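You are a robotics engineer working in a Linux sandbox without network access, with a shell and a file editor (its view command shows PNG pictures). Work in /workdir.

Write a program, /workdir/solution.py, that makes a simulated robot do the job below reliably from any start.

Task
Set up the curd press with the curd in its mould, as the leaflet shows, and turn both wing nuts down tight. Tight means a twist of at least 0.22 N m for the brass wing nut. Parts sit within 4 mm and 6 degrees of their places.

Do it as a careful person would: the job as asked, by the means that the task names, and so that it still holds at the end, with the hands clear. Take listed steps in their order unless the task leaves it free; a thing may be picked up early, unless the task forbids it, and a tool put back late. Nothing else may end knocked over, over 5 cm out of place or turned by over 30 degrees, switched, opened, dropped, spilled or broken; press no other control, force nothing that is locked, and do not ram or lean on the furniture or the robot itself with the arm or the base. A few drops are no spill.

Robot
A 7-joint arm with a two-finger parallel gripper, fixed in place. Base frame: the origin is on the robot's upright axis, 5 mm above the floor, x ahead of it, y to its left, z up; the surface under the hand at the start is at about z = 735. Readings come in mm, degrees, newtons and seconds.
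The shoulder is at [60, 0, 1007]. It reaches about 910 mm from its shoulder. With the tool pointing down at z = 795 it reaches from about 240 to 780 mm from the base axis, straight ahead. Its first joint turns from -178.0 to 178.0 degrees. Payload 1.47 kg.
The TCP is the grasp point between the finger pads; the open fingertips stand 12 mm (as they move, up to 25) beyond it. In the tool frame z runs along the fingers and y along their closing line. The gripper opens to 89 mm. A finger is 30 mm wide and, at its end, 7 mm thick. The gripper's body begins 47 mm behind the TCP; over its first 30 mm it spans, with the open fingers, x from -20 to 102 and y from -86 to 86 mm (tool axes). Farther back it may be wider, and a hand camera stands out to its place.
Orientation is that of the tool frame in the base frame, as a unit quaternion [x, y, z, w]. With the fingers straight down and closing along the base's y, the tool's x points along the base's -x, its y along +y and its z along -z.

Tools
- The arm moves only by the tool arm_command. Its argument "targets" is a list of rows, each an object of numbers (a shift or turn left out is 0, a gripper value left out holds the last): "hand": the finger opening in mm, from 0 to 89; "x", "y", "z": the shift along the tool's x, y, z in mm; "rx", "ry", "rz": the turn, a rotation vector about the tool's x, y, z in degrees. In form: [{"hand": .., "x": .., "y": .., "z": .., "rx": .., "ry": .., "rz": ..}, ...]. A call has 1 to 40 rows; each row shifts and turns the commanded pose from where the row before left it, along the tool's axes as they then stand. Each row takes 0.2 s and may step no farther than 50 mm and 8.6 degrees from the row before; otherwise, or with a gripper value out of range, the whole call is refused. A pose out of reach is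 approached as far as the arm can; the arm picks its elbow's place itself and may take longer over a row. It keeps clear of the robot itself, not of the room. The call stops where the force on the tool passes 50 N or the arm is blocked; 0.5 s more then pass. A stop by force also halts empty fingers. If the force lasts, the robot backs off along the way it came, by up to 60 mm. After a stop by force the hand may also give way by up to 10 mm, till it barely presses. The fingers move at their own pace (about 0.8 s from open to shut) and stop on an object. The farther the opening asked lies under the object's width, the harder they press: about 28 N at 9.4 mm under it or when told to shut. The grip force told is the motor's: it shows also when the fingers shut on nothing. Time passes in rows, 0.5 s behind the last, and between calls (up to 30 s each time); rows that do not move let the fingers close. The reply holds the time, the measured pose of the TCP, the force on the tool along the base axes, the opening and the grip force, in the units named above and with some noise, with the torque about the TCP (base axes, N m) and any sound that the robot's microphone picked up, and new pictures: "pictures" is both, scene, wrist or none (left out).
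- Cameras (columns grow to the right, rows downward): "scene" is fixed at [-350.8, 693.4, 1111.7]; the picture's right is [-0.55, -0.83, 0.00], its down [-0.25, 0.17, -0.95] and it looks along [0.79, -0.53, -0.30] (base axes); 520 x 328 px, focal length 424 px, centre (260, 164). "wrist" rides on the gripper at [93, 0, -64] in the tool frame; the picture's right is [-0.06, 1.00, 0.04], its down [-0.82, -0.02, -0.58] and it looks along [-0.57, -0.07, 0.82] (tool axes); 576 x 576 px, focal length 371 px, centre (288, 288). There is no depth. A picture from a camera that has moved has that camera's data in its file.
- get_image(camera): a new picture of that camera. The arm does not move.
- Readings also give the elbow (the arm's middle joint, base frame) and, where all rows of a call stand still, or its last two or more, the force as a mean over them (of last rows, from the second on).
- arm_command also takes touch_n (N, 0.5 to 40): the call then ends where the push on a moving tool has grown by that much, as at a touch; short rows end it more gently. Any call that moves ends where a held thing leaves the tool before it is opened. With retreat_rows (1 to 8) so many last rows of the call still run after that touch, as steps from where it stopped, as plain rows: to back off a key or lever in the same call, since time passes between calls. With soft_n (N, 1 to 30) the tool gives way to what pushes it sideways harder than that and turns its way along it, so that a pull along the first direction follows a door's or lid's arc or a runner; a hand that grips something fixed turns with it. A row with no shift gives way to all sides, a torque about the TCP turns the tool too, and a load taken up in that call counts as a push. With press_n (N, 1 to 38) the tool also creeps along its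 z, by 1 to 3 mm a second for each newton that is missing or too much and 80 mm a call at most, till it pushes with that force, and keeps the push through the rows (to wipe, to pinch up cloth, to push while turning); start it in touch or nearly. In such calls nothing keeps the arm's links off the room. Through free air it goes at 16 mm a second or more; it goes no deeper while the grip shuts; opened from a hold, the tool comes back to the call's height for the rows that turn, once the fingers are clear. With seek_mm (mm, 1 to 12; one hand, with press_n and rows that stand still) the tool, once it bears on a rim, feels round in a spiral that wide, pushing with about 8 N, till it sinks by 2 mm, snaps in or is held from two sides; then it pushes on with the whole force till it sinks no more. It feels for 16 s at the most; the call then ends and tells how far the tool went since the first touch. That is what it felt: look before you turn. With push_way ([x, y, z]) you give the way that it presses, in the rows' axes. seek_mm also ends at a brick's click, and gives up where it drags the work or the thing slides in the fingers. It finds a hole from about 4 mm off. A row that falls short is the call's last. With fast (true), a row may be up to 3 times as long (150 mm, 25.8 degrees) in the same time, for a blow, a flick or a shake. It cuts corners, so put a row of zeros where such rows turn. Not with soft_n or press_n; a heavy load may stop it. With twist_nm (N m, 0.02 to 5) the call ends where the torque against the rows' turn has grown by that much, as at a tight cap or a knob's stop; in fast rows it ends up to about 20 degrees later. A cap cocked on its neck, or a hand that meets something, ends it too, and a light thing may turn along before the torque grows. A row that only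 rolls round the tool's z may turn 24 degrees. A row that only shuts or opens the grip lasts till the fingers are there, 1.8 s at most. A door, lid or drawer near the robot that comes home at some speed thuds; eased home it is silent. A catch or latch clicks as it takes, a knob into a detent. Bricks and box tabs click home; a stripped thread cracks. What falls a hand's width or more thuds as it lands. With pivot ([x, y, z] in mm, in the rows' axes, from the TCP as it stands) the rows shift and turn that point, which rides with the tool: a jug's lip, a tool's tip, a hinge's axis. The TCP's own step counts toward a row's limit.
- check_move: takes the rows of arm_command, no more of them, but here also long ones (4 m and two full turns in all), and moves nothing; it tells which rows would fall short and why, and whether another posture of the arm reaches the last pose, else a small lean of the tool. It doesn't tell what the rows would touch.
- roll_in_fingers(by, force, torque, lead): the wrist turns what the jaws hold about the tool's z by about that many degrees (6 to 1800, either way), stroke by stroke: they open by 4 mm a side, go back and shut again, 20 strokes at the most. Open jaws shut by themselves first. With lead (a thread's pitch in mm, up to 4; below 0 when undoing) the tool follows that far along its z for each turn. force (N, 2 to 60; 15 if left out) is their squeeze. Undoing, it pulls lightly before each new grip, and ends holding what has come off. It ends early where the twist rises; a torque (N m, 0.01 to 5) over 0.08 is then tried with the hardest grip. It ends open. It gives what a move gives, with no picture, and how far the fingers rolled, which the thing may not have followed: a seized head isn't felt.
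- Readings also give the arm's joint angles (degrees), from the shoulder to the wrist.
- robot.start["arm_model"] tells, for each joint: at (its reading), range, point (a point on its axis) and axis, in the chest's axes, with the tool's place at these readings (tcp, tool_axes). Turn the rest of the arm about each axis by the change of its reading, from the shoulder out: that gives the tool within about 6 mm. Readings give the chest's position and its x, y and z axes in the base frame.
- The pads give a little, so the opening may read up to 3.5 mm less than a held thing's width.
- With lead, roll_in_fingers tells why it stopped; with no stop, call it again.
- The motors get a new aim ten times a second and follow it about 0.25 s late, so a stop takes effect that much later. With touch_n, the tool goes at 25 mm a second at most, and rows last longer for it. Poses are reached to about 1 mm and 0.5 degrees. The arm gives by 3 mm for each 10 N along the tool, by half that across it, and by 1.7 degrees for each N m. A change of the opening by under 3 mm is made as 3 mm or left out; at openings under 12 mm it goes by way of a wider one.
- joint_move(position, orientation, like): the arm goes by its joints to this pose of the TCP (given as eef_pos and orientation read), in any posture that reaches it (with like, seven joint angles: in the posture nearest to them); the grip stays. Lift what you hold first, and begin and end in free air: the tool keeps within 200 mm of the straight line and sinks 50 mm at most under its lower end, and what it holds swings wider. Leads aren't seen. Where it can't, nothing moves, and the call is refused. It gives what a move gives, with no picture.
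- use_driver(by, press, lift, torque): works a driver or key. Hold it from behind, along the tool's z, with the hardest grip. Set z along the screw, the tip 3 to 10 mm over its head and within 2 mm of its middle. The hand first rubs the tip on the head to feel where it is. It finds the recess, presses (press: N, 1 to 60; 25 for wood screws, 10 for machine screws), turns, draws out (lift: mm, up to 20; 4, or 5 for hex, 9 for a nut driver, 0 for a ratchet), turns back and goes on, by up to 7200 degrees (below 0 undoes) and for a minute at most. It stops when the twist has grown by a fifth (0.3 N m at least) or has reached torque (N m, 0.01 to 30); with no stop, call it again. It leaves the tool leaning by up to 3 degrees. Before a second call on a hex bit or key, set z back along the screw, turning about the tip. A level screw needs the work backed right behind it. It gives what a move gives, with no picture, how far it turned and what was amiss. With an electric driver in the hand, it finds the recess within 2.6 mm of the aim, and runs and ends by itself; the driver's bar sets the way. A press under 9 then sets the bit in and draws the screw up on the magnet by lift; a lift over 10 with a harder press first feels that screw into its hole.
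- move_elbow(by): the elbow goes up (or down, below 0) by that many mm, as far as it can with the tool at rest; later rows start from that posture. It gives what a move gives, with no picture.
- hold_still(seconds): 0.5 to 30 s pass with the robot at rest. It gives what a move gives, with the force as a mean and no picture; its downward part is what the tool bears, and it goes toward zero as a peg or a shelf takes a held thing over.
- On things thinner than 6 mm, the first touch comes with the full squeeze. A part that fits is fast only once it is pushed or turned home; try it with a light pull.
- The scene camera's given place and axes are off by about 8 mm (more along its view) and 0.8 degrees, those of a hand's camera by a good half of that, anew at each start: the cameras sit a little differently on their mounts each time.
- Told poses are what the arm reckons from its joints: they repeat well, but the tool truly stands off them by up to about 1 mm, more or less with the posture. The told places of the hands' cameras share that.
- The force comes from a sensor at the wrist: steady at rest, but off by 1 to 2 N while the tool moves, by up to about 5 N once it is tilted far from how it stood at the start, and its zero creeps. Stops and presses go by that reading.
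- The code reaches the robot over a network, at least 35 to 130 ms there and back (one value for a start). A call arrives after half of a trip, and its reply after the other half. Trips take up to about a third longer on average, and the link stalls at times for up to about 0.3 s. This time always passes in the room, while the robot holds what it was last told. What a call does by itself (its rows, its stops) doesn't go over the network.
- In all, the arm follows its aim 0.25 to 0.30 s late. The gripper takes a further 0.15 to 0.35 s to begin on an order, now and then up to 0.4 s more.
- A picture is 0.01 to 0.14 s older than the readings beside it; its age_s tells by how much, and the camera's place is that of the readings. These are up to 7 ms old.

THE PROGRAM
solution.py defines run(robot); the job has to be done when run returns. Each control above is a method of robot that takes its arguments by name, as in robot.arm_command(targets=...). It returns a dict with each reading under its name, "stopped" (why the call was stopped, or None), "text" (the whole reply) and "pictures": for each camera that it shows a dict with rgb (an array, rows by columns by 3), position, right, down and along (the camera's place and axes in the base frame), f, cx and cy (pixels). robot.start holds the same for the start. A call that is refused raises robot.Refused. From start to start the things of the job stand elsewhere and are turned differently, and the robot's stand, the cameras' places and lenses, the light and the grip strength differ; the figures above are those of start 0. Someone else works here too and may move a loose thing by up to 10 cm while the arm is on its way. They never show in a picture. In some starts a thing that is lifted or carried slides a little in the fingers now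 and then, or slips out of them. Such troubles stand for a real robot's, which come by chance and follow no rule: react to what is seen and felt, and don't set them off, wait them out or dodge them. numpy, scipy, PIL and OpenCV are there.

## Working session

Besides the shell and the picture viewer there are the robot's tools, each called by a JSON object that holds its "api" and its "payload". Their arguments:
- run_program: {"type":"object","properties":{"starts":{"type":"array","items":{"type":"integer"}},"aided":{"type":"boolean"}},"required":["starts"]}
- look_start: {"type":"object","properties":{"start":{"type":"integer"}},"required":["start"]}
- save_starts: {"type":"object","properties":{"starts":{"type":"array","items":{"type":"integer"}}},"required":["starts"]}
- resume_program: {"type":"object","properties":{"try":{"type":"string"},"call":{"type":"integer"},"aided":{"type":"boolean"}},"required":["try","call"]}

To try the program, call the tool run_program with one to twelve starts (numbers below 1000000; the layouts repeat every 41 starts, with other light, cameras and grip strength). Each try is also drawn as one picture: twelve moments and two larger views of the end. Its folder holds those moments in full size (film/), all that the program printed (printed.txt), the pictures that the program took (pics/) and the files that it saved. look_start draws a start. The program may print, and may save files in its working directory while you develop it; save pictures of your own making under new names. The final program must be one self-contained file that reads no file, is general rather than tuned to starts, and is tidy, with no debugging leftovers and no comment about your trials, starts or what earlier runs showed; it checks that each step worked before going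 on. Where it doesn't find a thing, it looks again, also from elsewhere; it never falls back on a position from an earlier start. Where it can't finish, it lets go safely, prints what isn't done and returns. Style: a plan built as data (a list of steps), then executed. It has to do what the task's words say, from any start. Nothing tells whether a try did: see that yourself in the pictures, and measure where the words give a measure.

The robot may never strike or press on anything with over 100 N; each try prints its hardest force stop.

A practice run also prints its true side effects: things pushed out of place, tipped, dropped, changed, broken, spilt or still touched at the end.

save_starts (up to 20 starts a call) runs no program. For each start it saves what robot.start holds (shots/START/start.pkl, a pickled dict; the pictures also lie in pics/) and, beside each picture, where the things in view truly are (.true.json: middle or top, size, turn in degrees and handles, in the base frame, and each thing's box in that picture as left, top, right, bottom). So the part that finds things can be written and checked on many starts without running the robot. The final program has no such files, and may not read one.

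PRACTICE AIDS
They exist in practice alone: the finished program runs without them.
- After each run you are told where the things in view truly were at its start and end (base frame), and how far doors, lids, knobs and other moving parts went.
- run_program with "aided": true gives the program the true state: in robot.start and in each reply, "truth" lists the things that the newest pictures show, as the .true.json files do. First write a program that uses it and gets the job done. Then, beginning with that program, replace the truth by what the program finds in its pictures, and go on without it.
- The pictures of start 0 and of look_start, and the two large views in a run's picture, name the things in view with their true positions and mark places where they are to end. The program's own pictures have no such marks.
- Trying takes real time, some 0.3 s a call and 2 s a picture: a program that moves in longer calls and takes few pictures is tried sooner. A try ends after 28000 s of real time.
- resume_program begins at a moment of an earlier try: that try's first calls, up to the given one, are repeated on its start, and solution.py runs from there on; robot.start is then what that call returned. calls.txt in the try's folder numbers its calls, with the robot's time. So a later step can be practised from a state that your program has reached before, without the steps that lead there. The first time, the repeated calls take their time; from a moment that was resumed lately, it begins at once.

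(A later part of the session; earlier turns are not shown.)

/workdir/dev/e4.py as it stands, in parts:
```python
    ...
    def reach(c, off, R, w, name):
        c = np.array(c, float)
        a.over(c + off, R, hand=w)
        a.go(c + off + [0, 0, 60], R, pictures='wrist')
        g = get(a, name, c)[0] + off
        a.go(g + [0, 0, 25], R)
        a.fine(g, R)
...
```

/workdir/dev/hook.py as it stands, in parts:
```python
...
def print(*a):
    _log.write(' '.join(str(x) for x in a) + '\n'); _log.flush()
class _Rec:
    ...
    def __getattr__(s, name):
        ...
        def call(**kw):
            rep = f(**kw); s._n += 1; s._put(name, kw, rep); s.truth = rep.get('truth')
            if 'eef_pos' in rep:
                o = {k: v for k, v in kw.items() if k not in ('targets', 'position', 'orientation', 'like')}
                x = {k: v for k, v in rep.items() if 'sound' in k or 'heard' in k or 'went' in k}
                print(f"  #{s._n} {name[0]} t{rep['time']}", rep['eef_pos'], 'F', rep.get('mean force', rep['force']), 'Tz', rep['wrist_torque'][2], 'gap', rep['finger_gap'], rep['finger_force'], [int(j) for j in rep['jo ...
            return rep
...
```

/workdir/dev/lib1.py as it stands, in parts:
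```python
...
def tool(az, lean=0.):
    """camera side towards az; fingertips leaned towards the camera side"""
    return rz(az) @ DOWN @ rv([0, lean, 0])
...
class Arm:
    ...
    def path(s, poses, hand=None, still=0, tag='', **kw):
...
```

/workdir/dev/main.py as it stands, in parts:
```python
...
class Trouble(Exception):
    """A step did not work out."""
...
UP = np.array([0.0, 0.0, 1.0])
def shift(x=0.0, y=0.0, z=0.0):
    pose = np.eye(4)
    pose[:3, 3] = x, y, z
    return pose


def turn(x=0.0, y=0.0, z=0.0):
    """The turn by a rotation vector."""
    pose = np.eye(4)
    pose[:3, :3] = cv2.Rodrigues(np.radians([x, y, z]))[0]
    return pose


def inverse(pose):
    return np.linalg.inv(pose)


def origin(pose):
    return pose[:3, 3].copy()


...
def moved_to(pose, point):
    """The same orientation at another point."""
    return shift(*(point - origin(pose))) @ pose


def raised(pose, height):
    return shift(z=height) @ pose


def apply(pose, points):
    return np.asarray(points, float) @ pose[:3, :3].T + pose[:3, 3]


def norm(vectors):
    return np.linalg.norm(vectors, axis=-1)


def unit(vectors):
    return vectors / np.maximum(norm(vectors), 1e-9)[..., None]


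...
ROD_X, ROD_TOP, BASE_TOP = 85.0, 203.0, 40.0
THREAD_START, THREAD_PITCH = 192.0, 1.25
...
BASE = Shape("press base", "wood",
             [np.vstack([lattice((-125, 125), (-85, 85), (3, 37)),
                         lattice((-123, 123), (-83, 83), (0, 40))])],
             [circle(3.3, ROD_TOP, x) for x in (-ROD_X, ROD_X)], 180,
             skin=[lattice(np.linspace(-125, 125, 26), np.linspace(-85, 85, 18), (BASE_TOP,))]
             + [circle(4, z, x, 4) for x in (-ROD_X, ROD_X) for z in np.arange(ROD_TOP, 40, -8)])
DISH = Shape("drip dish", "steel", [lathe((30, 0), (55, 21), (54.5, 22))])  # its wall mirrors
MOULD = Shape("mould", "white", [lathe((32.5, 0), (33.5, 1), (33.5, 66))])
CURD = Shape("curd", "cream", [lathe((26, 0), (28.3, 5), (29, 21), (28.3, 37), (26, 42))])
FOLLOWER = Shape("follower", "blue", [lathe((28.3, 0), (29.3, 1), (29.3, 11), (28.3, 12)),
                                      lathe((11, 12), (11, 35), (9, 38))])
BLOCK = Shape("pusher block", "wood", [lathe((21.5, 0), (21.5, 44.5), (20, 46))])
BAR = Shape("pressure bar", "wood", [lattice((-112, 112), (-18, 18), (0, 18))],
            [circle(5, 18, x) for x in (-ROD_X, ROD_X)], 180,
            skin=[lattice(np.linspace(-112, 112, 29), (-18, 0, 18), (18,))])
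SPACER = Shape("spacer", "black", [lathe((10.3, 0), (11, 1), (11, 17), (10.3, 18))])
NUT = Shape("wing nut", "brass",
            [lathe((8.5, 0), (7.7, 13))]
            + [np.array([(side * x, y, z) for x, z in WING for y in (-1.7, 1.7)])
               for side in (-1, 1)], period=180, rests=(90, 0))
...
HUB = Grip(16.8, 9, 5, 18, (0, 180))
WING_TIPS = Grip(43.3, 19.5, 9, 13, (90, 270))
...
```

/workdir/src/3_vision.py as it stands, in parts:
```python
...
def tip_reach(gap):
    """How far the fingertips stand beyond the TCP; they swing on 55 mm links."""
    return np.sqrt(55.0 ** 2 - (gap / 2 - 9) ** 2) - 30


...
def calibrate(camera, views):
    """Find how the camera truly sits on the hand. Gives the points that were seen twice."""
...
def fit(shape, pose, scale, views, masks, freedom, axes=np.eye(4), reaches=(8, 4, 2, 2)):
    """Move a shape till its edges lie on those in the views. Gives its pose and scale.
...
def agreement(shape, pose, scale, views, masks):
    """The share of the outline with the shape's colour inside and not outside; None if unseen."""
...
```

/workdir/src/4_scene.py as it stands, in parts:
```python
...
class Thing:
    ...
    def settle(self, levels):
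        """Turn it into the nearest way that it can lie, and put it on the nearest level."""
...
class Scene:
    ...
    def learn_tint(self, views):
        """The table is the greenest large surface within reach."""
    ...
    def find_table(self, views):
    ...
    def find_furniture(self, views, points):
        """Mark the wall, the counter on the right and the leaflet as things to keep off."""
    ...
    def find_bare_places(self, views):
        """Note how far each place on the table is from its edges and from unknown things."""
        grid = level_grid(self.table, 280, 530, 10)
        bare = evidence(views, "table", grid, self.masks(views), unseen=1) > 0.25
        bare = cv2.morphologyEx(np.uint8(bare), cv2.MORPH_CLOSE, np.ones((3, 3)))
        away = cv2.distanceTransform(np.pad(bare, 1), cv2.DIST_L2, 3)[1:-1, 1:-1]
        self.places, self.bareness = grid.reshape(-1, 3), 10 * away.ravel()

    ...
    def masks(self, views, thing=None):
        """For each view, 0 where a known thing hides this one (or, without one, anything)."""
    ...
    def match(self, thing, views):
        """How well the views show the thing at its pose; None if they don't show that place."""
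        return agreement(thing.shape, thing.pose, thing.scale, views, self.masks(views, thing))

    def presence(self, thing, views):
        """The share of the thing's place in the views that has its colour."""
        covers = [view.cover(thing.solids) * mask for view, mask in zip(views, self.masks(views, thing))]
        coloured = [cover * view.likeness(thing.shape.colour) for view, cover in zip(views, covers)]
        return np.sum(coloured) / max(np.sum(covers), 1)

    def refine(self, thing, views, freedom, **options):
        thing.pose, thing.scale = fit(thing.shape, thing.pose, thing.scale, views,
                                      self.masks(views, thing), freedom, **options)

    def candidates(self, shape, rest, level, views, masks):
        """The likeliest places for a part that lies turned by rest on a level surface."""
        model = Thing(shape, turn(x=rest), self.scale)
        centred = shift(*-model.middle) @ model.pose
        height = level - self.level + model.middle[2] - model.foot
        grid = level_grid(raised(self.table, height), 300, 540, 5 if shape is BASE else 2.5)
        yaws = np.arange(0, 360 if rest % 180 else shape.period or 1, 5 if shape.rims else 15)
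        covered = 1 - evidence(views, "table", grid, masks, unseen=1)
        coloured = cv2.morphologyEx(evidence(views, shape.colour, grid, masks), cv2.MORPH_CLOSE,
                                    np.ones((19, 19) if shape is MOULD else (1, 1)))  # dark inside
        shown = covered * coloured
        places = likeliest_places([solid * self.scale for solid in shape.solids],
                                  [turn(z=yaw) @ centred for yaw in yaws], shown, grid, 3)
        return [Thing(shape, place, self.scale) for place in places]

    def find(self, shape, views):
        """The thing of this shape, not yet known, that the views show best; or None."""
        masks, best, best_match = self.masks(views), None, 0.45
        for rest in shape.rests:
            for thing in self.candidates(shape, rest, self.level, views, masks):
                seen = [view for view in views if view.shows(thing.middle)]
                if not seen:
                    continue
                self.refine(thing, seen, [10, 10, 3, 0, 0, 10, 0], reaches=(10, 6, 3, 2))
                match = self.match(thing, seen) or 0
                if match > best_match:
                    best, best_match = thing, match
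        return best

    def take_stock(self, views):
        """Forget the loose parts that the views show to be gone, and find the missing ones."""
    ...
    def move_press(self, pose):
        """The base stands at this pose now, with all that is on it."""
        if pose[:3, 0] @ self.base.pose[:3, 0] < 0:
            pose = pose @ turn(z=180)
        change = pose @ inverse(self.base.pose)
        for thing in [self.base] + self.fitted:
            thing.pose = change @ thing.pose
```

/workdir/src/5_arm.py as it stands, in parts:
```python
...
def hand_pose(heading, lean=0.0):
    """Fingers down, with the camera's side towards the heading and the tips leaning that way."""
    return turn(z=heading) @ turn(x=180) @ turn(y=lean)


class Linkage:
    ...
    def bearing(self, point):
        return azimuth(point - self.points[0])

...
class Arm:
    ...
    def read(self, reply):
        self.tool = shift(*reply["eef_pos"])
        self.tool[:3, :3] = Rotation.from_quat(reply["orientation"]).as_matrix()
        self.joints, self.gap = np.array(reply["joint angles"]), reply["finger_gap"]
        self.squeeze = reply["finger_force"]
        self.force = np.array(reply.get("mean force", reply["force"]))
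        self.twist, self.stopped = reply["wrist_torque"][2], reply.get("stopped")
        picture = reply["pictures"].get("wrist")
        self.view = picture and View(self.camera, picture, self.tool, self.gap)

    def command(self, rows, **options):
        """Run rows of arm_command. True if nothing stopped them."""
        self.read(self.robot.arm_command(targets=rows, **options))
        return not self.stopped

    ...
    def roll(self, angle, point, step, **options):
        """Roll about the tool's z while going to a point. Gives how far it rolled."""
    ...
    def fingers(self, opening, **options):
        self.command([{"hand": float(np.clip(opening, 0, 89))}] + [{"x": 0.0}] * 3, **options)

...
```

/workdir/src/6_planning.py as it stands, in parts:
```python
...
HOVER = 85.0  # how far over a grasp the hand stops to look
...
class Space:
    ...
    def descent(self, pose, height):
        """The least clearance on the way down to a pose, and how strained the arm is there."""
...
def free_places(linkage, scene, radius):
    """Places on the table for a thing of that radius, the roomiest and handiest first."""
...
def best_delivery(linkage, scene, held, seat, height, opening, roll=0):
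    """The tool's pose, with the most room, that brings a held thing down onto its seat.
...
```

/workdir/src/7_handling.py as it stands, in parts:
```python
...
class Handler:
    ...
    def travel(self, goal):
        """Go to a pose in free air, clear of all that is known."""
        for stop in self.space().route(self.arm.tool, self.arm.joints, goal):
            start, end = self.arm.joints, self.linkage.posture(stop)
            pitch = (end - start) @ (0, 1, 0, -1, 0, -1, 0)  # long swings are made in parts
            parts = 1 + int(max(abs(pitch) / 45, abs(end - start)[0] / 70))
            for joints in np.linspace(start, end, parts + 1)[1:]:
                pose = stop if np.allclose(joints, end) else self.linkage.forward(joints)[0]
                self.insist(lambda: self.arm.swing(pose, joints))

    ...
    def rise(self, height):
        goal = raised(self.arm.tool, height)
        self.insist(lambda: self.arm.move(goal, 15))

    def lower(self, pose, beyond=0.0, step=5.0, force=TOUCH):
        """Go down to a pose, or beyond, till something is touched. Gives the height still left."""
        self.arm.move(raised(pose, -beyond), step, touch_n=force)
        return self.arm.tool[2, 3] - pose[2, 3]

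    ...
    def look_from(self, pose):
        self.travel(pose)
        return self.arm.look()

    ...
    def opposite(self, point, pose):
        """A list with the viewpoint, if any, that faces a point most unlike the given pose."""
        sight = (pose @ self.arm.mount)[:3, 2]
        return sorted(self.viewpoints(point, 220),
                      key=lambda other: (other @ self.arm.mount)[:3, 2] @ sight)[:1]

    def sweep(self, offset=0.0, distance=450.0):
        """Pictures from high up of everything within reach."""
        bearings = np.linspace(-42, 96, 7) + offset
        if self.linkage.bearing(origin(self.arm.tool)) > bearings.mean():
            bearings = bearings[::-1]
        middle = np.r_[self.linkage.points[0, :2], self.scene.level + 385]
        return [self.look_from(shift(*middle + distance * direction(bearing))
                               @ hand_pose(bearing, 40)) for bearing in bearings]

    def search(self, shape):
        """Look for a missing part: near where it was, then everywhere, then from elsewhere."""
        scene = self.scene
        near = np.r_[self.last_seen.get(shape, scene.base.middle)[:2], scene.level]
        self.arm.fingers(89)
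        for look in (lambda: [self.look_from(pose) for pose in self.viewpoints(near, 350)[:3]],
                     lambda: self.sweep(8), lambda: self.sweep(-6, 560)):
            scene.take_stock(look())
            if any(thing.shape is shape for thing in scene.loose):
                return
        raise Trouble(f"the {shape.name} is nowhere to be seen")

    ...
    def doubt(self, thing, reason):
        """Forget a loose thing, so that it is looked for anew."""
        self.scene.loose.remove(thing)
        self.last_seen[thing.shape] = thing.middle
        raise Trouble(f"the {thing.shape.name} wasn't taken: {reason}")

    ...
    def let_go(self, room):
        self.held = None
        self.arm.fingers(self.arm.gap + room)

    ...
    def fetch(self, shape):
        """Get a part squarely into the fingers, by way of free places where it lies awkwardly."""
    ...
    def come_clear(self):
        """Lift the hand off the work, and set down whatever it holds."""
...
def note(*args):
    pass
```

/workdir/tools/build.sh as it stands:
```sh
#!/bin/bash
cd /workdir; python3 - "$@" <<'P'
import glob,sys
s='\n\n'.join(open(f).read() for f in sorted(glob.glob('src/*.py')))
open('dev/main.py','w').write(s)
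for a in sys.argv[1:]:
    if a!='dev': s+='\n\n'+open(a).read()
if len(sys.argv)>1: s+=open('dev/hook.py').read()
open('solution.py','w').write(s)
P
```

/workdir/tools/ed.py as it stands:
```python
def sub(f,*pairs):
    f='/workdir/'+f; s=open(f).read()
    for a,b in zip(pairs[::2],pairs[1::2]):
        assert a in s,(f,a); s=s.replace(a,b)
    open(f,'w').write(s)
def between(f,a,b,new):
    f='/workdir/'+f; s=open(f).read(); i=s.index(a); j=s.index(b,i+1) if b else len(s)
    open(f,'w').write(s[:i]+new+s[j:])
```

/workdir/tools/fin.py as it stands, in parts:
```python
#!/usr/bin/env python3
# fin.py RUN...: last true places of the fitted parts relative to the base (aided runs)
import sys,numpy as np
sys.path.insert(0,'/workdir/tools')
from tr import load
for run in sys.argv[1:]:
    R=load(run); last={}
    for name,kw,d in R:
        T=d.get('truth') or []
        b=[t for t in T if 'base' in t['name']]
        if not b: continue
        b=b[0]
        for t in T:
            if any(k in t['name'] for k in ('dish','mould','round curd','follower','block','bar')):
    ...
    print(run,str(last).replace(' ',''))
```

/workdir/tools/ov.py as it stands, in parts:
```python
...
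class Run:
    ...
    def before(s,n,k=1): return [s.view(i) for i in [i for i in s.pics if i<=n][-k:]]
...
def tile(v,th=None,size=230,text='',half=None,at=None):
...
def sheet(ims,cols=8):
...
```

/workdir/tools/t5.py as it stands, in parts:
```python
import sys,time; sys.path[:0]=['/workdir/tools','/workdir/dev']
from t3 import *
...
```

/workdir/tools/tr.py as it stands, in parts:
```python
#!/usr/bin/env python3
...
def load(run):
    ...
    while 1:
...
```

```bash
cd /workdir && sed -i 's/(end - start) @ (0, 1, 0, -1, 0, -1, 0)/(end - start)[1::2].sum()/' src/7_handling.py && cat > src/8_job.py <<'E'
# ---------------------------------------------------------------- the job

TIGHT = 0.34  # N m, with a margin over what the task asks
WIDE_SEARCH = (32, 32, 24, 24, 16, 16, 8, 4)
ATTEMPTS = 6


@dataclass(frozen=True)
class Seat:
    """Where a part goes, in the base's frame and at nominal size."""
    shape: Shape
    height: float
    entry: float  # how far over its seat it meets what guides it
    x: float = 0.0
    guide: Shape = BASE  # the part that centres it
    tolerance: float = 3.0  # how far off it may be seen to sit


@dataclass
class Thread:
    """How the hand turns a nut: in strokes of half a turn, all from the same heading."""
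    nut: Thing
    start: np.ndarray  # the tool at the start of a stroke, in the base's frame
    rolled: float = 0.0  # how far this stroke has got
    turned: float = 0.0  # in all


class Job(Handler):
    """The steps of the plan. Each one raises Trouble unless it is seen or felt to have worked."""

    def __init__(self, robot):
        super().__init__(robot)
        self.attempt = 0  # how often the present step has failed
        self.seated, self.threads = {}, {}  # by seat

    # finding the work

    def survey(self):
        arm, scene = self.arm, self.scene
        scene.base, scene.loose = None, []
        self.rise(max(0, scene.level + 350 - arm.tool[2, 3]))
        views = self.sweep(self.attempt)
        scene.learn_tint(views)
        scene.find_table(views)
        scene.base = self.spot_base(views)
        near = self.circle_base()
        points = calibrate(scene.camera, views + near)
        scene.refine(scene.base, views + near, [20, 20, 20, 0, 0, 10, 10], reaches=WIDE_SEARCH)
        scene.refine(scene.base, near, [5, 5, 5, 0, 0, 2, 2])
        note(self, f"base {scene.match(scene.base, near)}", scene.base)
        if (scene.match(scene.base, near) or 0) < 0.5:
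            raise Trouble("the press base is not to be seen")
        scene.table[2, 3] = scene.base.foot
        scene.find_table(views)
        scene.find_furniture(views + near, points)
        scene.take_stock(views + near)
        scene.find_bare_places(views + near)
        self.feel_table()

    def spot_base(self, views):
        bases = self.scene.candidates(BASE, 0, views, [view.clear for view in views])
        if not bases:
            raise Trouble("the press base is not to be seen")
        return bases[0]

    def circle_base(self):
        """Pictures of the base from all round, with the wrist alone turning."""
        middle = origin(self.scene.base.pose)
        over = self.space().over(shift(*middle) @ hand_pose(self.linkage.bearing(middle)), 300)
        if over is None:
            raise Trouble("the press base is out of reach")
        return [self.look_from(over @ turn(z=-roll)) for roll in range(-150, 151, 60)]

    def feel_table(self):
        self.arm.fingers(20)
        space = self.space()
        poses = [shift(*place + tip_reach(20) * UP) @ hand_pose(heading)
                 for place in free_places(self.linkage, self.scene, 20)[self.attempt % 3:][:1]
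                 for heading in range(0, 360, 30)]
        if not poses:
            raise Trouble("no bare place is to be seen on the table")
        pose = max(poses, key=lambda pose: space.descent(pose, HOVER)[0])
        self.travel(raised(pose, HOVER))
        left = 8 + self.lower(raised(pose, 8))
        if left < 10:
            left = self.lower(pose, 8, 0.5, force=2.5)
        note(self, f"table felt {left:.2f} level {self.scene.level:.2f} loose {len(self.scene.loose)}")
        self.rise(HOVER)
        if abs(left) > 4:
            raise Trouble("the table isn't felt where it was seen")
        self.scene.table[2, 3] += left

    def relocate_press(self):
        """Measure the press anew; look for it all over if it has gone from its place."""
        scene, base = self.scene, self.scene.base
        self.arm.fingers(89)
        for lost in (False, True):
            if lost:
                scene.move_press(self.spot_base(self.sweep(self.attempt)).pose)
            views, pose = self.circle_base(), base.pose
            for reaches in (WIDE_SEARCH, (4, 2, 2)):
                pose, _ = fit(BASE, pose, base.scale, views, scene.masks(views, base),
                              [20, 20, 0, 0, 0, 10, 0], reaches=reaches)
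            if (agreement(BASE, pose, base.scale, views, scene.masks(views, base)) or 0) > 0.45:
                scene.move_press(pose)
                note(self, "base", scene.base)
                return
        raise Trouble("the press base is not to be seen")

    # putting the press together

    def seat_pose(self, seat, play=np.inf):
        """The pose of a seat, or the nearest to it within some play of the part that guides."""
        pose = self.scene.base.pose @ shift(*np.array([seat.x, 0, seat.height]) * self.scene.scale)
        for thing in self.scene.fitted:
            if thing.shape is seat.guide:
                off = pose[:2, 3] - thing.pose[:2, 3]
                pose[:2, 3] = thing.pose[:2, 3] + unit(off) * min(norm(off), play)
        return pose

    def mount(self, seat):
        """Fetch a part and put it on its seat."""
        arm, scene, shape = self.arm, self.scene, seat.shape
        self.fetch(shape)
        height, room = (ROD_TOP - seat.height) * scene.scale + 20, self.grasp.grip.room * 0.7
        pose = best_delivery(self.linkage, scene, self.held, self.seat_pose(seat, 0.8), height,
                             arm.gap + room, 180 * (shape is NUT))
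        view = self.look_from(raised(pose, height))
        note(self, "over seat")
        if scene.offset(scene.base, view, [apply(arm.tool, part) for part in self.held.solids]) > 8:
            raise Trouble("the press isn't where it was")
        thing = Thing(shape, pose @ self.held.pose, scene.scale)
        self.bring_home(seat, pose)
        if shape is NUT:
            felt = moved_to(pose, np.r_[arm.tool[:2, 3], pose[2, 3]])
            self.threads[seat] = Thread(thing, inverse(scene.base.pose) @ felt)
        self.let_go(room)
        scene.fitted.append(thing)
        self.seated[seat] = thing
        self.rise(max(height, 50))
        off = self.inspect(seat)
        if off > seat.tolerance + 0.4 * self.attempt and not seat.x and shape is not CURD:
            scene.fitted.remove(thing)
            scene.loose.append(self.seated.pop(seat))
            raise Trouble(f"the {shape.name} isn't seen on its seat")

    def bring_home(self, seat, pose):
        """Lower the held part into what guides it, feeling for the way in where it catches."""
        arm, shape, entry = self.arm, seat.shape, seat.entry * self.scene.scale
        gate = raised(pose, entry + 8)
        if self.lower(gate) > 3:
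            raise Trouble(f"the {shape.name} met something on its way down")
        arm.settle(gate, pictures="wrist")
        note(self, "gate")
        if shape is CURD:  # the fingers don't fit into the mould: it slides the rest of the way
            pose = raised(pose, entry + 3 - self.held.pose[2, 3] + tip_reach(arm.gap))
        left = self.lower(pose, 0 if shape in (CURD, SPACER) else 6, 1.5, 3)
        if left > 3 and shape is not CURD:
            note(self, f"caught {left:.1f}")
            arm.command([{"x": 0.0}] * 5, press_n=5, seek_mm=3)
            left = arm.tool[2, 3] - pose[2, 3]
        note(self, f"left {left:.1f}")
        if not (-10 if shape is SPACER else -4) < left < 3.5:  # a spacer may tip the bar
            raise Trouble(f"the {shape.name} didn't come to rest on its seat")

    def inspect(self, seat):
        """Measure a part that was put on its seat from two sides. Gives how far it is off."""
        arm, scene, thing = self.arm, self.scene, self.seated[seat]
        arm.fingers(89, pictures="wrist")
        views = [arm.view] + [self.look_from(pose) for pose in self.opposite(thing.middle, arm.tool)]
        scene.refine(thing, views, [3, 3, 1, 0, 0, 10 * bool(thing.shape.period), 0])
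        off = norm((origin(thing.pose) - origin(self.seat_pose(seat)))[:2])
        note(self, f"fitted off {off:.1f} match {scene.match(thing, views)} {scene.presence(thing, views)}", thing)
        return off if (scene.match(thing, views) or 0) > 0.25 else np.inf

    # turning the nuts

    def stroke_pose(self, thread, more=0.0):
        """The tool on the nut's hub, when it has turned by so much more."""
        sunk = min(thread.turned + more, 8.5 * 360) / 360 * THREAD_PITCH * self.scene.scale
        return self.scene.base.pose @ thread.start @ shift(z=sunk) @ turn(z=thread.rolled + more)

    def open_past_wings(self):
        self.arm.fingers(WING_TIPS.width * self.scene.scale + 12)

    def shut_on_hub(self, thread):
        self.arm.settle(self.stroke_pose(thread))
        self.arm.fingers(0)
        if abs(self.arm.gap - HUB.width * self.scene.scale) > 3:
            raise Trouble("the fingers didn't shut on the wing nut's hub")

    def take_nut(self, thread):
        self.open_past_wings()
        self.travel(raised(self.stroke_pose(thread), 50))
        if self.lower(self.stroke_pose(thread)) > 3:
            raise Trouble("the fingers didn't get round the wing nut")
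        self.shut_on_hub(thread)

    def leave_nut(self):
        self.open_past_wings()
        self.rise(50)

    def turn_nut(self, thread, angle, step, twist=None):
        """Turn by an angle, or to the end of the stroke. True if the twist grew by that much."""
        arm = self.arm
        if thread.rolled > 175 and twist:
            self.open_past_wings()
            thread.rolled -= 180
            arm.roll(-180, origin(self.stroke_pose(thread)), 20)
            self.shut_on_hub(thread)
        if twist:
            angle = min(angle, 180 - thread.rolled)
        point = origin(self.stroke_pose(thread, angle))
        rolled = arm.roll(angle, point, step, **({"twist_nm": twist} if twist else {}))
        thread.rolled, thread.turned = thread.rolled + rolled, thread.turned + rolled
        return "torque" in (arm.stopped or "")

    def run_down(self, seat):
        """Spin a nut down to its spacer and no farther, so that it doesn't tip the bar."""
        thread, home = self.threads[seat], (THREAD_START - NUT_HOME) / THREAD_PITCH * 360
        self.take_nut(thread)
        for _ in range(30):
            left = home - thread.turned
            if left < 5 or self.turn_nut(thread, left, 15 if left > 540 else 4, 0.1) and left < 720:
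                note(self, f"run down {thread.turned:.0f}")
                return self.leave_nut()
        raise Trouble("the wing nut doesn't run down its thread")

    def tighten(self, seat):
        """Turn a nut till it bears, then degree by degree till it holds the twist."""
        arm, thread = self.arm, self.threads[seat]
        self.take_nut(thread)
        for _ in range(40):
            if self.turn_nut(thread, 110, 3, 0.08):
                for _ in range(45):
                    self.turn_nut(thread, 1, 1)
                    if arm.twist > TIGHT:
                        note(self, f"tight {thread.turned:.0f} {arm.twist}")
                        return self.leave_nut()
        raise Trouble("the wing nut turns without getting tight")

    def withdraw(self):
        self.arm.fingers(89)
        self.come_clear()

    def recover(self):
        self.come_clear()
        if self.scene.places is not None:
            self.relocate_press()


FIRST_NUT, SECOND_NUT = (Seat(NUT, THREAD_START, 11, x) for x in (-ROD_X, ROD_X))
PLAN = [
    ("look the table over", Job.survey),
    ("put the drip dish in the ring", Job.mount, Seat(DISH, 40, 6)),
    ("stand the mould in the dish", Job.mount, Seat(MOULD, 44, 6, guide=DISH, tolerance=2)),
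    ("put the curd in the mould", Job.mount, Seat(CURD, 48, 62, guide=MOULD)),
    ("lay the follower on the curd", Job.mount, Seat(FOLLOWER, 90, 20, guide=MOULD)),
    ("set the pusher block over the knob", Job.mount, Seat(BLOCK, 102, 26, guide=FOLLOWER)),
    ("slide the bar over the rods", Job.mount, Seat(BAR, 148, 55)),
    ("put on the first spacer", Job.mount, Seat(SPACER, 166.5, 36.5, -ROD_X)),
    ("put on the second spacer", Job.mount, Seat(SPACER, 166.5, 36.5, ROD_X)),
    ("put on the first wing nut", Job.mount, FIRST_NUT),
    ("run the first wing nut down", Job.run_down, FIRST_NUT),
    ("put on the second wing nut", Job.mount, SECOND_NUT),
    ("run the second wing nut down", Job.run_down, SECOND_NUT),
    ("tighten the second wing nut", Job.tighten, SECOND_NUT),
    ("tighten the first wing nut", Job.tighten, FIRST_NUT),
    ("try the second wing nut again", Job.tighten, SECOND_NUT),
    ("take the hand away", Job.withdraw),
]


def carry_out(job, failures, text, action, *arguments):
    """Do one step of the plan, trying again where it fails. True if it got done."""
    print("==", text)
    for job.attempt in range(ATTEMPTS):
        try:
            if job.attempt:
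                job.recover()
            action(job, *arguments)
            return True
        except failures as failure:
            print(f"{text}: {failure}")
    return False


def run(robot):
    job, failures = Job(robot), (Trouble, robot.Refused)
    for number, step in enumerate(PLAN):
        if not carry_out(job, failures, *step):
            carry_out(job, failures, "let go", Job.withdraw)
            print("Not done:", "; ".join(text for text, *_ in PLAN[number:-1]))
            return
    print("The press is set up and both wing nuts are tight.")
E
cat > /tmp/e.py <<'E'
import sys; sys.path.insert(0,'/workdir/tools')
from ed import *
sub('src/4_scene.py','def candidates(self, shape, rest, level, views, masks):','def candidates(self, shape, rest, views, masks):',
'that lies turned by rest on a level surface.','that lies on the table, turned by rest.',
'height = level - self.level + model.middle[2] - model.foot','height = model.middle[2] - model.foot',
'self.candidates(shape, rest, self.level, views, masks)','self.candidates(shape, rest, views, masks)',
'''        if pose[:3, 0] @''','''        pose = raised(pose, self.base.pose[2, 3] - pose[2, 3])
        if pose[:3, 0] @''')
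sub('src/7_handling.py','''    def sweep(self, offset=0.0, distance=450.0):
        """Pictures from high up of everything within reach."""
''','''    def sweep(self, variant):
        """Pictures from high up of everything within reach, each variant from other places."""
        offset, distance = ((0, 450), (8, 490), (-6, 560))[variant % 3]
''','lambda: self.sweep(8), lambda: self.sweep(-6, 560)','lambda: self.sweep(1), lambda: self.sweep(2)')
E
python3 /tmp/e.py; tools/build.sh dev; python3 -c "import solution"; grep -n best_delivery tools/t5.py; sed -n 1,40p tools/t5.py | cut -c1-200
```

```text
37:                seat=S.base.pose@shift(x*S.scale,0,z*S.scale); best_delivery(L,S,held,seat,(203-z)*S.scale+15,g.opening-4); S.fitted.append(Thing(sh,seat,S.scale)); break
import sys,time; sys.path[:0]=['/workdir/tools','/workdir/dev']
from t3 import *
from common import truth,start
def scene_of(s):
    T=truth(s); S=Scene(Camera()); b=[t for t in T if 'base' in t['name']][0]; k=b['size'][0]/250; z=b['foot_top_z'][0]
    S.base=Thing(BASE,shift(*b['centre'][:2],z)@turn(z=b['yaw']),k)
    for sh in dict.fromkeys(LOOSE_PARTS):
        for t in T:
            if t['name']==TN[sh.name]:
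                th=Thing(sh,turn(z=t['yaw'])@turn(x=90*(t['tilt']>45)),k); th.pose=shift(*(t['centre']-th.middle))@th.pose; S.loose.append(th)
    A=np.vstack([t.points for t in S.things]); l=[t for t in T if t['name']=='leaflet']
    yaw=min(np.arange(-5,5.1)+l[0]['yaw']+90 if l else range(-2,62),key=lambda y:np.ptp(A@direction(y)))
    P=apply(turn(z=-yaw),np.vstack([t.points for t in S.things])); 
    S.table=turn(z=yaw)@shift(P[:,0].min()+260,min(P[:,1].min()+490,(P[:,1].min()+P[:,1].max())/2),z)
    S.find_furniture([],np.zeros((0,3)))
    l=[t for t in T if t['name']=='leaflet']
    if l: l=l[0]; F=shift(*l['centre'][:2],z)@turn(z=l['yaw']+90); w,d,h=l['size']; 
    else: F=turn(z=yaw)@shift(max(P[abs(P[:,1]-P[0:16,1].mean())<215,0].max()+130,P[:,0].min()+420),P[0:16,1].mean(),z); w,d,h=420,195,270
    S.furniture=np.vstack([S.furniture,panel(apply(F,(-d/2,-w/2,0)),w*F[:3,1],F[:3,:3]@(d*.85,0,h*1.1),15)])
    g=level_grid(S.table,280,530,10); S.places=g.reshape(-1,3); S.bareness=10*cv2.distanceTransform(np.pad(np.ones(g.shape[:2],np.uint8),1),cv2.DIST_L2,3)[1:-1,1:-1].ravel()
    return S
if __name__=='__main__':
  for s in eval(sys.argv[1]):
    S=scene_of(s); L=Linkage(start(s)); o=[]; t0=time.time()
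    for sh,x,z in ((DISH,0,40),(MOULD,0,44),(CURD,0,90),(FOLLOWER,0,90),(BLOCK,0,102),(BAR,0,149),(SPACER,-85,167),(SPACER,85,167),(NUT,-85,185),(NUT,85,185)):
      w=sh.name.split()[-1][:3]
      try:
        c=[(best_grasp(L,S,t),t) for t in S.loose if t.shape is sh]
        if not c: continue
        g,th=min(c,key=lambda c:c[0].cost if c[0] else 1e9)
        for i in range(4):
            S.loose.remove(th)
            if g is None: w+=' NONE(%d)'%L.distance(th.middle); break
            held=Thing(sh,inverse(g.pose)@th.pose,th.scale); cl=Space(L,S,g.opening).descent(g.pose,HOVER)[0]; ln=180-tilt(g.pose)
            if not g.square or cl<10: w+=' %s%d%s'%('e'*(abs(g.grip.cant)>45)+'c'*int(abs(g.pose[2,1])>.05),round(np.degrees(np.arccos(min(1,-g.pose[2,2])))),'/%d'%cl if cl<10 else '')
            if g.square:
                seat=S.base.pose@shift(x*S.scale,0,z*S.scale); best_delivery(L,S,held,seat,(203-z)*S.scale+15,g.opening-4); S.fitted.append(Thing(sh,seat,S.scale)); break
            th=best_rest(L,S,held,moved_to(th.pose,np.zeros(3)),g.opening); S.loose.append(th); g=best_grasp(L,S,th)
        else: w+=' LOOP'
      except Trouble as e: w+=' !'+str(e)[:14]
```

```bash
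cd /workdir && sed -i 's/(203-z)\*S.scale+15,g.opening-4)/(203-z)*S.scale+20,g.opening-4,180*(sh is NUT))/' tools/t5.py && (timeout 550 python3 tools/t5.py "range(41)" | grep -E "NONE|LOOP|!| e[0-9]" | cut -c1-170)
```

```text
2 cur 5; spa 0/7; nut 0 60; nut e20 60 12s
3 nut 0 60; nut e10 60 15s
5 cur 20; nut 0 60; nut e5 60 11s
9 nut 0 60; nut e10 60 10s
14 cur 10; blo 20; spa 40; nut 0 60; nut e10 60 19s
24 bar 0/6; nut 0 60; nut e15/9 60 12s
26 spa 20; nut 5 60; nut e45 60 13s
38 nut 60; nut e5 60 12s
40 nut 0 60; nut e5 60 16s
```

{"api": "run_program", "payload": {"starts": [2,14,16,20,22,4], "aided": true}}

```text
start 2: the program ran to its end; ended at 1485 s after 706 calls; force stops 0; side effects: none; picture: runs/016_start2/film.png
truly, at the start (base frame, mm): curd press base middle [536.0, 229.0, 857.0], turned -41.0 degrees; steel drip dish middle [326.0, 364.0, 760.0], turned -52.0 degrees; white mould middle [241.0, 466.0, 784.0], turned 16.0 degrees; round curd middle [408.0, 636.0, 771.0], turned 81.0 degrees; blue follower disc middle [133.0, 523.0, 769.0], turned 15.0 degrees; wooden pusher block middle [507.0, 39.0, 773.0], turned -48.0 degrees; pressure bar middle [759.0, 7.0, 758.0], turned -61.0 degrees; black spacer middle [727.0, -202.0, 758.0], turned 35.0 degrees; black spacer middle [701.0, -61.0, 758.0], turned 85.0 degrees; brass wing nut middle [843.0, 34.0, 757.0], turned -169.0 degrees; brass wing nut middle [630.0, -3.0, 757.0], turned -125.0 degrees; small slate board middle [389.0, 502.0, 751.0], turned -28.0 degrees; leaflet middle [745.0, 373.0, 883.0], turned -49.0 degrees
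truly, at the end (base frame, mm): curd press base middle [537.0, 228.0, 857.0], turned -42.0 degrees; steel drip dish middle [538.0, 226.0, 803.0], turned -35.0 degrees; white mould middle [538.0, 225.0, 831.0], turned -52.0 degrees; blue follower disc middle [539.0, 225.0, 865.0], turned -74.0 degrees; wooden pusher block middle [539.0, 226.0, 882.0], turned -104.0 degrees; pressure bar middle [537.0, 227.0, 917.0], turned -42.0 degrees; black spacer middle [470.0, 288.0, 936.0], turned -58.0 degrees; black spacer middle [604.0, 167.0, 936.0], turned 100.0 degrees; brass wing nut middle [469.0, 288.0, 958.0], turned -108.0 degrees; brass wing nut middle [605.0, 167.0, 958.0], turned -111.0 degrees; leaflet middle [745.0, 373.0, 883.0], turned -49.0 degrees; small slate board middle [389.0, 502.0, 751.0], turned -28.0 degrees
truly, parts that move: baking counter top first drawer slides from 0 (shut) to 435 (open) mm: 0 at the start, 0 to 0 on the way, 0 at the end

start 14: the program ran to its end; ended at 1783 s after 892 calls; force stops 0; side effects: none; picture: runs/016_start14/film.png
truly, at the start (base frame, mm): curd press base middle [547.0, 179.0, 831.0], turned -66.0 degrees; steel drip dish middle [420.0, 362.0, 744.0], turned -44.0 degrees; white mould middle [300.0, 480.0, 765.0], turned -115.0 degrees; round curd middle [497.0, 608.0, 756.0], turned -154.0 degrees; blue follower disc middle [304.0, 618.0, 751.0], turned 156.0 degrees; wooden pusher block middle [854.0, -6.0, 755.0], turned -99.0 degrees; pressure bar middle [592.0, -80.0, 742.0], turned 123.0 degrees; black spacer middle [908.0, -117.0, 742.0], turned 40.0 degrees; black spacer middle [767.0, -101.0, 742.0], turned 150.0 degrees; brass wing nut middle [699.0, -33.0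, 741.0], turned -55.0 degrees; brass wing nut middle [593.0, 20.0, 741.0], turned 128.0 degrees
truly, at the end (base frame, mm): curd press base middle [549.0, 178.0, 831.0], turned -67.0 degrees; steel drip dish middle [550.0, 178.0, 782.0], turned -64.0 degrees; white mould middle [550.0, 177.0, 807.0], turned -101.0 degrees; blue follower disc middle [550.0, 178.0, 838.0], turned 58.0 degrees; wooden pusher block middle [550.0, 178.0, 853.0], turned -125.0 degrees; pressure bar middle [549.0, 178.0, 884.0], turned 112.0 degrees; black spacer middle [518.0, 253.0, 902.0], turned 121.0 degrees; black spacer middle [581.0, 101.0, 902.0], turned 138.0 degrees; brass wing nut middle [581.0, 102.0, 921.0], turned -44.0 degrees; brass wing nut middle [517.0, 254.0, 921.0], turned 16.0 degrees; leaflet middle [793.0, 310.0, 865.0], turned -49.0 degrees; small slate board middle [435.0, 567.0, 736.0], turned -77.0 degrees
truly, parts that move: pod machine lid turns from 0 (shut) to 95 (open) degrees: -0 at the start, -0 to -0 on the way, -0 at the end; baking counter top first drawer slides from 0 (shut) to 435 (open) mm: 0 at the start, 0 to 0 on the way, 0 at the end; baking counter second first drawer slides from 0 (shut) to 435 (open) mm: 0 at the start, 0 to 0 on the way, 0 at the end

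start 16: the program ran to its end; ended at 1729 s after 896 calls; force stops 0; side effects: none; picture: runs/016_start16/film.png
truly, at the start (base frame, mm): curd press base middle [481.0, 26.0, 838.0], turned 95.0 degrees; steel drip dish middle [407.0, 229.0, 744.0], turned 180.0 degrees; white mould middle [534.0, -476.0, 767.0], turned -124.0 degrees; round curd middle [668.0, 331.0, 758.0], turned -110.0 degrees; blue follower disc middle [353.0, 431.0, 752.0], turned 114.0 degrees; wooden pusher block middle [470.0, 398.0, 756.0], turned -90.0 degrees; pressure bar middle [580.0, -366.0, 742.0], turned 11.0 degrees; black spacer middle [516.0, -213.0, 742.0], turned 169.0 degrees; black spacer middle [418.0, -167.0, 742.0], turned 20.0 degrees; brass wing nut middle [462.0, -506.0, 741.0], turned 52.0 degrees; brass wing nut middle [622.0, -275.0, 741.0], turned 93.0 degrees; leaflet middle [762.0, -35.0, 871.0], turned -83.0 degrees
truly, at the end (base frame, mm): curd press base middle [480.0, 28.0, 838.0], turned 94.0 degrees; steel drip dish middle [479.0, 27.0, 785.0], turned -28.0 degrees; white mould middle [480.0, 27.0, 812.0], turned -141.0 degrees; blue follower disc middle [481.0, 26.0, 845.0], turned 9.0 degrees; wooden pusher block middle [480.0, 26.0, 862.0], turned -176.0 degrees; pressure bar middle [481.0, 28.0, 895.0], turned -86.0 degrees; black spacer middle [486.0, -60.0, 914.0], turned 171.0 degrees; black spacer middle [474.0, 116.0, 914.0], turned 129.0 degrees; brass wing nut middle [473.0, 116.0, 936.0], turned -101.0 degrees; brass wing nut middle [487.0, -61.0, 935.0], turned 137.0 degrees; small slate board middle [599.0, 323.0, 735.0], turned -90.0 degrees; leaflet middle [762.0, -35.0, 871.0], turned -83.0 degrees
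truly, parts that move: baking counter top first drawer slides from 0 (shut) to 435 (open) mm: 0 at the start, 0 to 0 on the way, 0 at the end; baking counter second first drawer slides from 0 (shut) to 435 (open) mm: 0 at the start, 0 to 0 on the way, 0 at the end

start 20: the program ran to its end; ended at 1451 s after 670 calls; force stops 0; side effects: none; picture: runs/016_start20/film.png
truly, at the start (base frame, mm): curd press base middle [415.0, -81.0, 853.0], turned -177.0 degrees; steel drip dish middle [437.0, 139.0, 760.0], turned -96.0 degrees; white mould middle [357.0, 265.0, 783.0], turned -107.0 degrees; round curd middle [609.0, 394.0, 770.0], turned 101.0 degrees; blue follower disc middle [352.0, 374.0, 768.0], turned -44.0 degrees; wooden pusher block middle [402.0, -410.0, 772.0], turned 119.0 degrees; pressure bar middle [539.0, -284.0, 758.0], turned 5.0 degrees; black spacer middle [348.0, -218.0, 758.0], turned -144.0 degrees; black spacer middle [518.0, -231.0, 758.0], turned 175.0 degrees; brass wing nut middle [380.0, -339.0, 758.0], turned -103.0 degrees; brass wing nut middle [476.0, -419.0, 758.0], turned -108.0 degrees; leaflet middle [712.0, 11.0, 885.0], turned -86.0 degrees
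truly, at the end (base frame, mm): curd press base middle [415.0, -82.0, 853.0], turned -178.0 degrees; steel drip dish middle [414.0, -83.0, 801.0], turned -164.0 degrees; white mould middle [415.0, -83.0, 827.0], turned 175.0 degrees; blue follower disc middle [416.0, -82.0, 860.0], turned -122.0 degrees; wooden pusher block middle [416.0, -82.0, 876.0], turned 112.0 degrees; pressure bar middle [416.0, -82.0, 909.0], turned 2.0 degrees; black spacer middle [503.0, -79.0, 928.0], turned -78.0 degrees; black spacer middle [328.0, -85.0, 928.0], turned -152.0 degrees; brass wing nut middle [502.0, -78.0, 949.0], turned -29.0 degrees; brass wing nut middle [328.0, -85.0, 949.0], turned 112.0 degrees; leaflet middle [712.0, 11.0, 885.0], turned -86.0 degrees; small slate board middle [514.0, 270.0, 752.0], turned 46.0 degrees
truly, parts that move: baking counter top first drawer slides from 0 (shut) to 435 (open) mm: 0 at the start, 0 to 0 on the way, 0 at the end

start 22: the program ran to its end; ended at 1977 s after 954 calls; force stops 0; side effects: none; picture: runs/016_start22/film.png
truly, at the start (base frame, mm): curd press base middle [412.0, 436.0, 838.0], turned 45.0 degrees; steel drip dish middle [238.0, 517.0, 743.0], turned -126.0 degrees; white mould middle [86.0, 501.0, 766.0], turned 20.0 degrees; round curd middle [247.0, 816.0, 753.0], turned -47.0 degrees; blue follower disc middle [565.0, 388.0, 751.0], turned -162.0 degrees; wooden pusher block middle [145.0, 789.0, 755.0], turned 124.0 degrees; pressure bar middle [660.0, 399.0, 741.0], turned -123.0 degrees; black spacer middle [633.0, 221.0, 741.0], turned -40.0 degrees; black spacer middle [682.0, 152.0, 741.0], turned -153.0 degrees; brass wing nut middle [771.0, 175.0, 740.0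], turned 40.0 degrees; brass wing nut middle [468.0, 298.0, 740.0], turned -101.0 degrees
truly, at the end (base frame, mm): curd press base middle [411.0, 436.0, 838.0], turned 45.0 degrees; steel drip dish middle [411.0, 435.0, 784.0], turned 150.0 degrees; white mould middle [410.0, 435.0, 811.0], turned 14.0 degrees; blue follower disc middle [411.0, 436.0, 845.0], turned -37.0 degrees; wooden pusher block middle [410.0, 437.0, 861.0], turned 117.0 degrees; pressure bar middle [411.0, 436.0, 895.0], turned -135.0 degrees; black spacer middle [475.0, 500.0, 912.0], turned -16.0 degrees; black spacer middle [349.0, 373.0, 915.0], turned -120.0 degrees; brass wing nut middle [348.0, 373.0, 937.0], turned -23.0 degrees; brass wing nut middle [475.0, 499.0, 934.0], turned 128.0 degrees; leaflet middle [503.0, 718.0, 857.0], turned -33.0 degrees
truly, parts that move: pod machine lid turns from 0 (shut) to 95 (open) degrees: -0 at the start, -0 to -0 on the way, -0 at the end; baking counter top first drawer slides from 0 (shut) to 435 (open) mm: 0 at the start, 0 to 0 on the way, 0 at the end

start 4: the program ran to its end; ended at 1238 s after 574 calls; force stops 0; side effects: none; picture: runs/016_start4/film.png
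truly, at the start (base frame, mm): curd press base middle [413.0, 355.0, 836.0], turned 83.0 degrees; steel drip dish middle [228.0, 372.0, 749.0], turned -57.0 degrees; white mould middle [87.0, 636.0, 770.0], turned -32.0 degrees; round curd middle [328.0, 527.0, 758.0], turned 135.0 degrees; blue follower disc middle [72.0, 474.0, 757.0], turned -154.0 degrees; wooden pusher block middle [651.0, 348.0, 760.0], turned -41.0 degrees; pressure bar middle [685.0, 208.0, 747.0], turned -52.0 degrees; black spacer middle [595.0, 120.0, 747.0], turned 175.0 degrees; black spacer middle [666.0, 158.0, 747.0], turned -74.0 degrees; brass wing nut middle [747.0, 44.0, 746.0], turned -9.0 degrees; brass wing nut middle [515.0, 116.0, 746.0], turned -67.0 degrees; leaflet middle [604.0, 549.0, 875.0], turned -32.0 degrees
truly, at the end (base frame, mm): curd press base middle [413.0, 354.0, 836.0], turned 83.0 degrees; steel drip dish middle [413.0, 353.0, 788.0], turned -127.0 degrees; white mould middle [412.0, 354.0, 813.0], turned -86.0 degrees; wooden pusher block middle [412.0, 354.0, 859.0], turned 126.0 degrees; pressure bar middle [413.0, 354.0, 890.0], turned 83.0 degrees; black spacer middle [423.0, 436.0, 909.0], turned -157.0 degrees; black spacer middle [404.0, 272.0, 906.0], turned -44.0 degrees; brass wing nut middle [747.0, 44.0, 746.0], turned -9.0 degrees; brass wing nut middle [403.0, 273.0, 926.0], turned -176.0 degrees; yellow mug middle [919.0, -96.0, 952.0], turned -162.0 degrees
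```

```bash
cd /workdir && cat > tools/s.sh <<'E'
#!/bin/bash
# s.sh 016: troubles, nut events and outcome of every start of a run
for d in /workdir/runs/$1_start${2:-*}; do echo "## $(basename $d)"; awk '/^  #/{n=$1; next} /^==/||/^cpu/{next} /^N#/{ if ($2=="tight"||$2=="run") printf "%s %s %s %s; ", substr($1,2),$2,$3,$4; next} {print n, $0}' $d/log.txt | sed -E 's/(put on|put|the|wing) //g; s/The press is set up.*/DONE/' | cut -c1-230; done
E
chmod +x tools/s.sh; tools/s.sh 016
```

```text
## 016_start14
#65 drip dish in ring: drip dish isn't seen on its seat
#144 curd in mould: curd slipped out of fingers
#268 slide bar over rods: pressure bar wasn't taken: fingers didn't get round it
#500 run down 2304; #653 run down 2304; #724 tight 2520 0.43; #875 tight 2501 0.42; #888 tight 2520 0.5; #892 DONE
## 016_start16
#76 stand mould in dish: mould wasn't taken: fingers didn't get round it
#435 run down 2304; #564 run down 2260; #716 tight 2438 0.43; #883 tight 2481 0.38; #892 tight 2438 0.39; #896 DONE
## 016_start2
#82 stand mould in dish: mould isn't seen on its seat
#217 set pusher block over knob: pusher block isn't seen on its seat
#252 set pusher block over knob: pusher block isn't seen on its seat
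#484 run down 1841; #608 run down 1834; #652 tight 1870 0.4; #692 tight 1874 0.38; #702 tight 1871 0.4; #706 DONE
## 016_start20
#42 drip dish in ring: drip dish wasn't taken: fingers didn't get round it
#381 run down 2304; #409 second nut: nut wasn't taken: it isn't where it was
#439 second nut: nut wasn't taken: it isn't where it was
#571 run down 2233; #611 tight 2267 0.35; #639 tight 2324 0.36; #666 tight 2286 0.36; #670 DONE
## 016_start22
#44 drip dish in ring: drip dish wasn't taken: fingers didn't get round it
#126 curd in mould: curd slipped out of fingers
#478 run down 2304; #511 second nut: nut wasn't taken: fingers didn't shut on its width
#642 run down 2304; #753 tight 3131 0.36; #897 tight 2435 0.37; #904 try second nut again: fingers didn't shut on nut's hub
#950 tight 3156 0.35; #954 DONE
## 016_start4
#80 stand mould in dish: mould didn't come to rest on its seat
#275 first nut: nut slipped out of fingers
#297 first nut: nut wasn't taken: it isn't where it was
#423 run down 2304; #432 second nut: nut wasn't taken: it isn't where it was
#460 second nut: nut wasn't taken: it isn't where it was
#488 second nut: nut wasn't taken: it isn't where it was
#516 second nut: nut wasn't taken: it isn't where it was
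#544 second nut: nut wasn't taken: it isn't where it was
#572 second nut: nut wasn't taken: it isn't where it was
#574 Not done: second nut; run second nut down; tighten second nut; tighten first nut; try second nut again
```

```bash
cd /workdir && cat > tools/w.py <<'E'
#!/usr/bin/env python3
# w.py RUN name from to: calls with the true state of the named thing nearest the tool
import sys,numpy as np
sys.path.insert(0,'/workdir/tools')
from tr import load
R=load(sys.argv[1])
for n in range(int(sys.argv[3]),int(sys.argv[4])+1):
    name,kw,d=R[n]; T=[t for t in d.get('truth') or [] if sys.argv[2] in t['name']]; p=np.array(d['eef_pos'])
    t=min(T,key=lambda t:np.linalg.norm(p-t['centre'])) if T else None
    f=lambda v,k=0:','.join(f'{x:.{k}f}' for x in v)
    s=(d['stopped'] or '').split(';')[0].split(': ')[-1].replace('the force on the tool changed by as much as was asked','TOUCH')[:28]
    snd=[l for l in d['text'].split('\n') if 'sound' in l or 'heard' in l]
    print(n,name[0]+'P'*bool(d['pictures']),f(p),'F',f(d.get('mean force',d['force'])),'g',d['finger_gap'],round(d['finger_force'],1),s,'|',t and f"{f(t['centre'])} t{t['tilt']} y{t['yaw']:.0f}",*snd)
E
python3 tools/w.py 016_start4 nut 271 276; echo; python3 tools/w.py 016_start14 round 137 145; echo;  python3 tools/w.py 016_start22 round 121 127; echo; python3 tools/w.py 016_start4 mould 71 81
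```

```text
271 a 500,111,765 F 0,1,-1 g 54.8 0.1  | 515,116,746 t90 y-67
272 aP 500,111,766 F 0,1,-1 g 54.8 0.1  | 515,116,746 t90 y-67
273 a 499,111,766 F 0,1,-1 g 42.0 23.9  | 515,117,746 t90 y-68
274 aP 499,111,766 F 0,1,-1 g 42.0 24.0  | 515,117,746 t90 y-68
275 a 499,111,850 F 0,1,-2 g 29.7 0.0 the held thing left the tool | 548,139,746 t90 y-21
276 a 498,111,1015 F 0,1,-1 g 29.7 0.1  | 548,138,746 t90 y-21

137 j 497,606,860 F -0,-0,0 g 75.6 0.0  | 497,608,756 t8 y-154
138 a 497,606,775 F -0,-0,0 g 75.6 0.1  | 497,608,756 t8 y-154
139 aP 498,606,775 F -0,-0,0 g 76.0 0.1  | 497,608,756 t8 y-154
140 a 497,605,774 F -0,-0,-0 g 60.1 0.1  | 497,608,756 t8 y-154
141 a 497,605,775 F -0,-1,0 g 54.0 6.8  | 497,608,756 t8 y-154
142 aP 497,605,774 F -0,-1,0 g 53.5 1.2 the held thing left the tool | 497,608,756 t8 y-156
143 a 497,606,859 F -0,-0,-1 g 53.5 0.6  | 496,609,832 t9 y-158
144 j 432,377,856 F -1,-0,0 g 53.5 0.2  | 435,380,814 t4 y-146
145 a 432,378,1010 F -0,-0,0 g 53.1 0.0  | 431,365,753 t0 y-145

121 aP 244,812,774 F 1,-0,0 g 80.7 0.0  | 247,816,753 t0 y-47
122 a 244,812,774 F 1,-0,0 g 64.8 0.0  | 247,816,753 t0 y-47
123 a 244,812,774 F 1,-0,1 g 58.5 0.7  | 247,817,753 t0 y-47
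124 a 244,812,774 F 1,-0,1 g 56.2 2.3  | 247,817,753 t0 y-47
125 aP 244,812,774 F 1,-0,1 g 56.2 2.1  | 247,817,753 t0 y-47
126 a 244,812,860 F 1,0,0 g 64.4 0.2 the held thing left the tool | 238,815,753 t0 y-41
127 a 244,812,1024 F 1,0,1 g 54.4 0.2  | 238,815,753 t0 y-41

71 aP 87,637,804 F -0,0,0 g 64.9 23.9  | 87,636,770 t0 y-32
72 a 86,636,888 F -0,0,-1 g 64.9 24.1  | 87,635,855 t0 y-32
73 j 85,606,1108 F 0,0,-1 g 64.9 23.8  | 85,605,1075 t0 y-32
74 j 414,353,1108 F 0,0,-1 g 64.9 23.5  | 413,352,1072 t0 y-86
75 j 414,355,1019 F -0,0,-0 g 64.9 24.0  | 413,354,984 t0 y-86
76 aP 414,355,1019 F -0,0,-1 g 64.9 24.5  | 413,354,983 t0 y-86
77 a 413,355,858 F -0,0,-0 g 64.9 24.1  | 412,354,822 t0 y-86
78 aP 413,355,858 F -0,-0,-0 g 64.9 23.8  | 412,354,823 t0 y-86
79 a 413,355,849 F 0,-0,0 g 64.9 24.1 TOUCH | 413,354,813 t0 y-86
80 a 413,352,849 F 0,0,4 g 64.9 24.1  | 413,352,813 t0 y-84
81 a 413,352,1013 F 0,0,-0 g 64.9 23.9  | 412,351,978 t1 y-83
```

```bash
cd /workdir && cat > /tmp/e.py <<'E'
import sys; sys.path.insert(0,'/workdir/tools')
from ed import *
sub('src/7_handling.py','''        self.scene.loose.remove(thing)
        self.last_seen''','''        note(self, "doubt", thing)
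        self.scene.loose.remove(thing)
        self.last_seen''')
E
python3 /tmp/e.py; cat > /tmp/a.py <<'E'
import sys; sys.path.insert(0,'/workdir/tools')
from ov import *
ims=[]
for name,ns in (('016_start4',(297,432)),('016_start20',(409,439))):
    R=Run(name)
    for n in ns:
        for v in R.before(n,2): ims.append(tile(v,None,225,name[9:]))
        print(name,n,origin(v.tool),[(t['centre'],t['tilt']) for t in v.truth if 'nut' in t['name']])
sheet(ims,8)
E
python3 /tmp/a.py
```

```text
016_start4 297 [745.6  38.2 847.6] [([747.0, 44.0, 746.0], 90), ([548.0, 138.0, 746.0], 90)]
016_start4 432 [744.8  38.8 847.5] [([747.0, 44.0, 746.0], 90), ([403.0, 273.0, 926.0], 0)]
016_start20 409 [ 350.8 -430.5  861.2] [([359.0, -446.0, 757.0], 90), ([327.0, -85.0, 949.0], 0)]
016_start20 439 [ 350.4 -431.3  861.7] [([359.0, -446.0, 757.0], 90), ([327.0, -85.0, 949.0], 0)]
```

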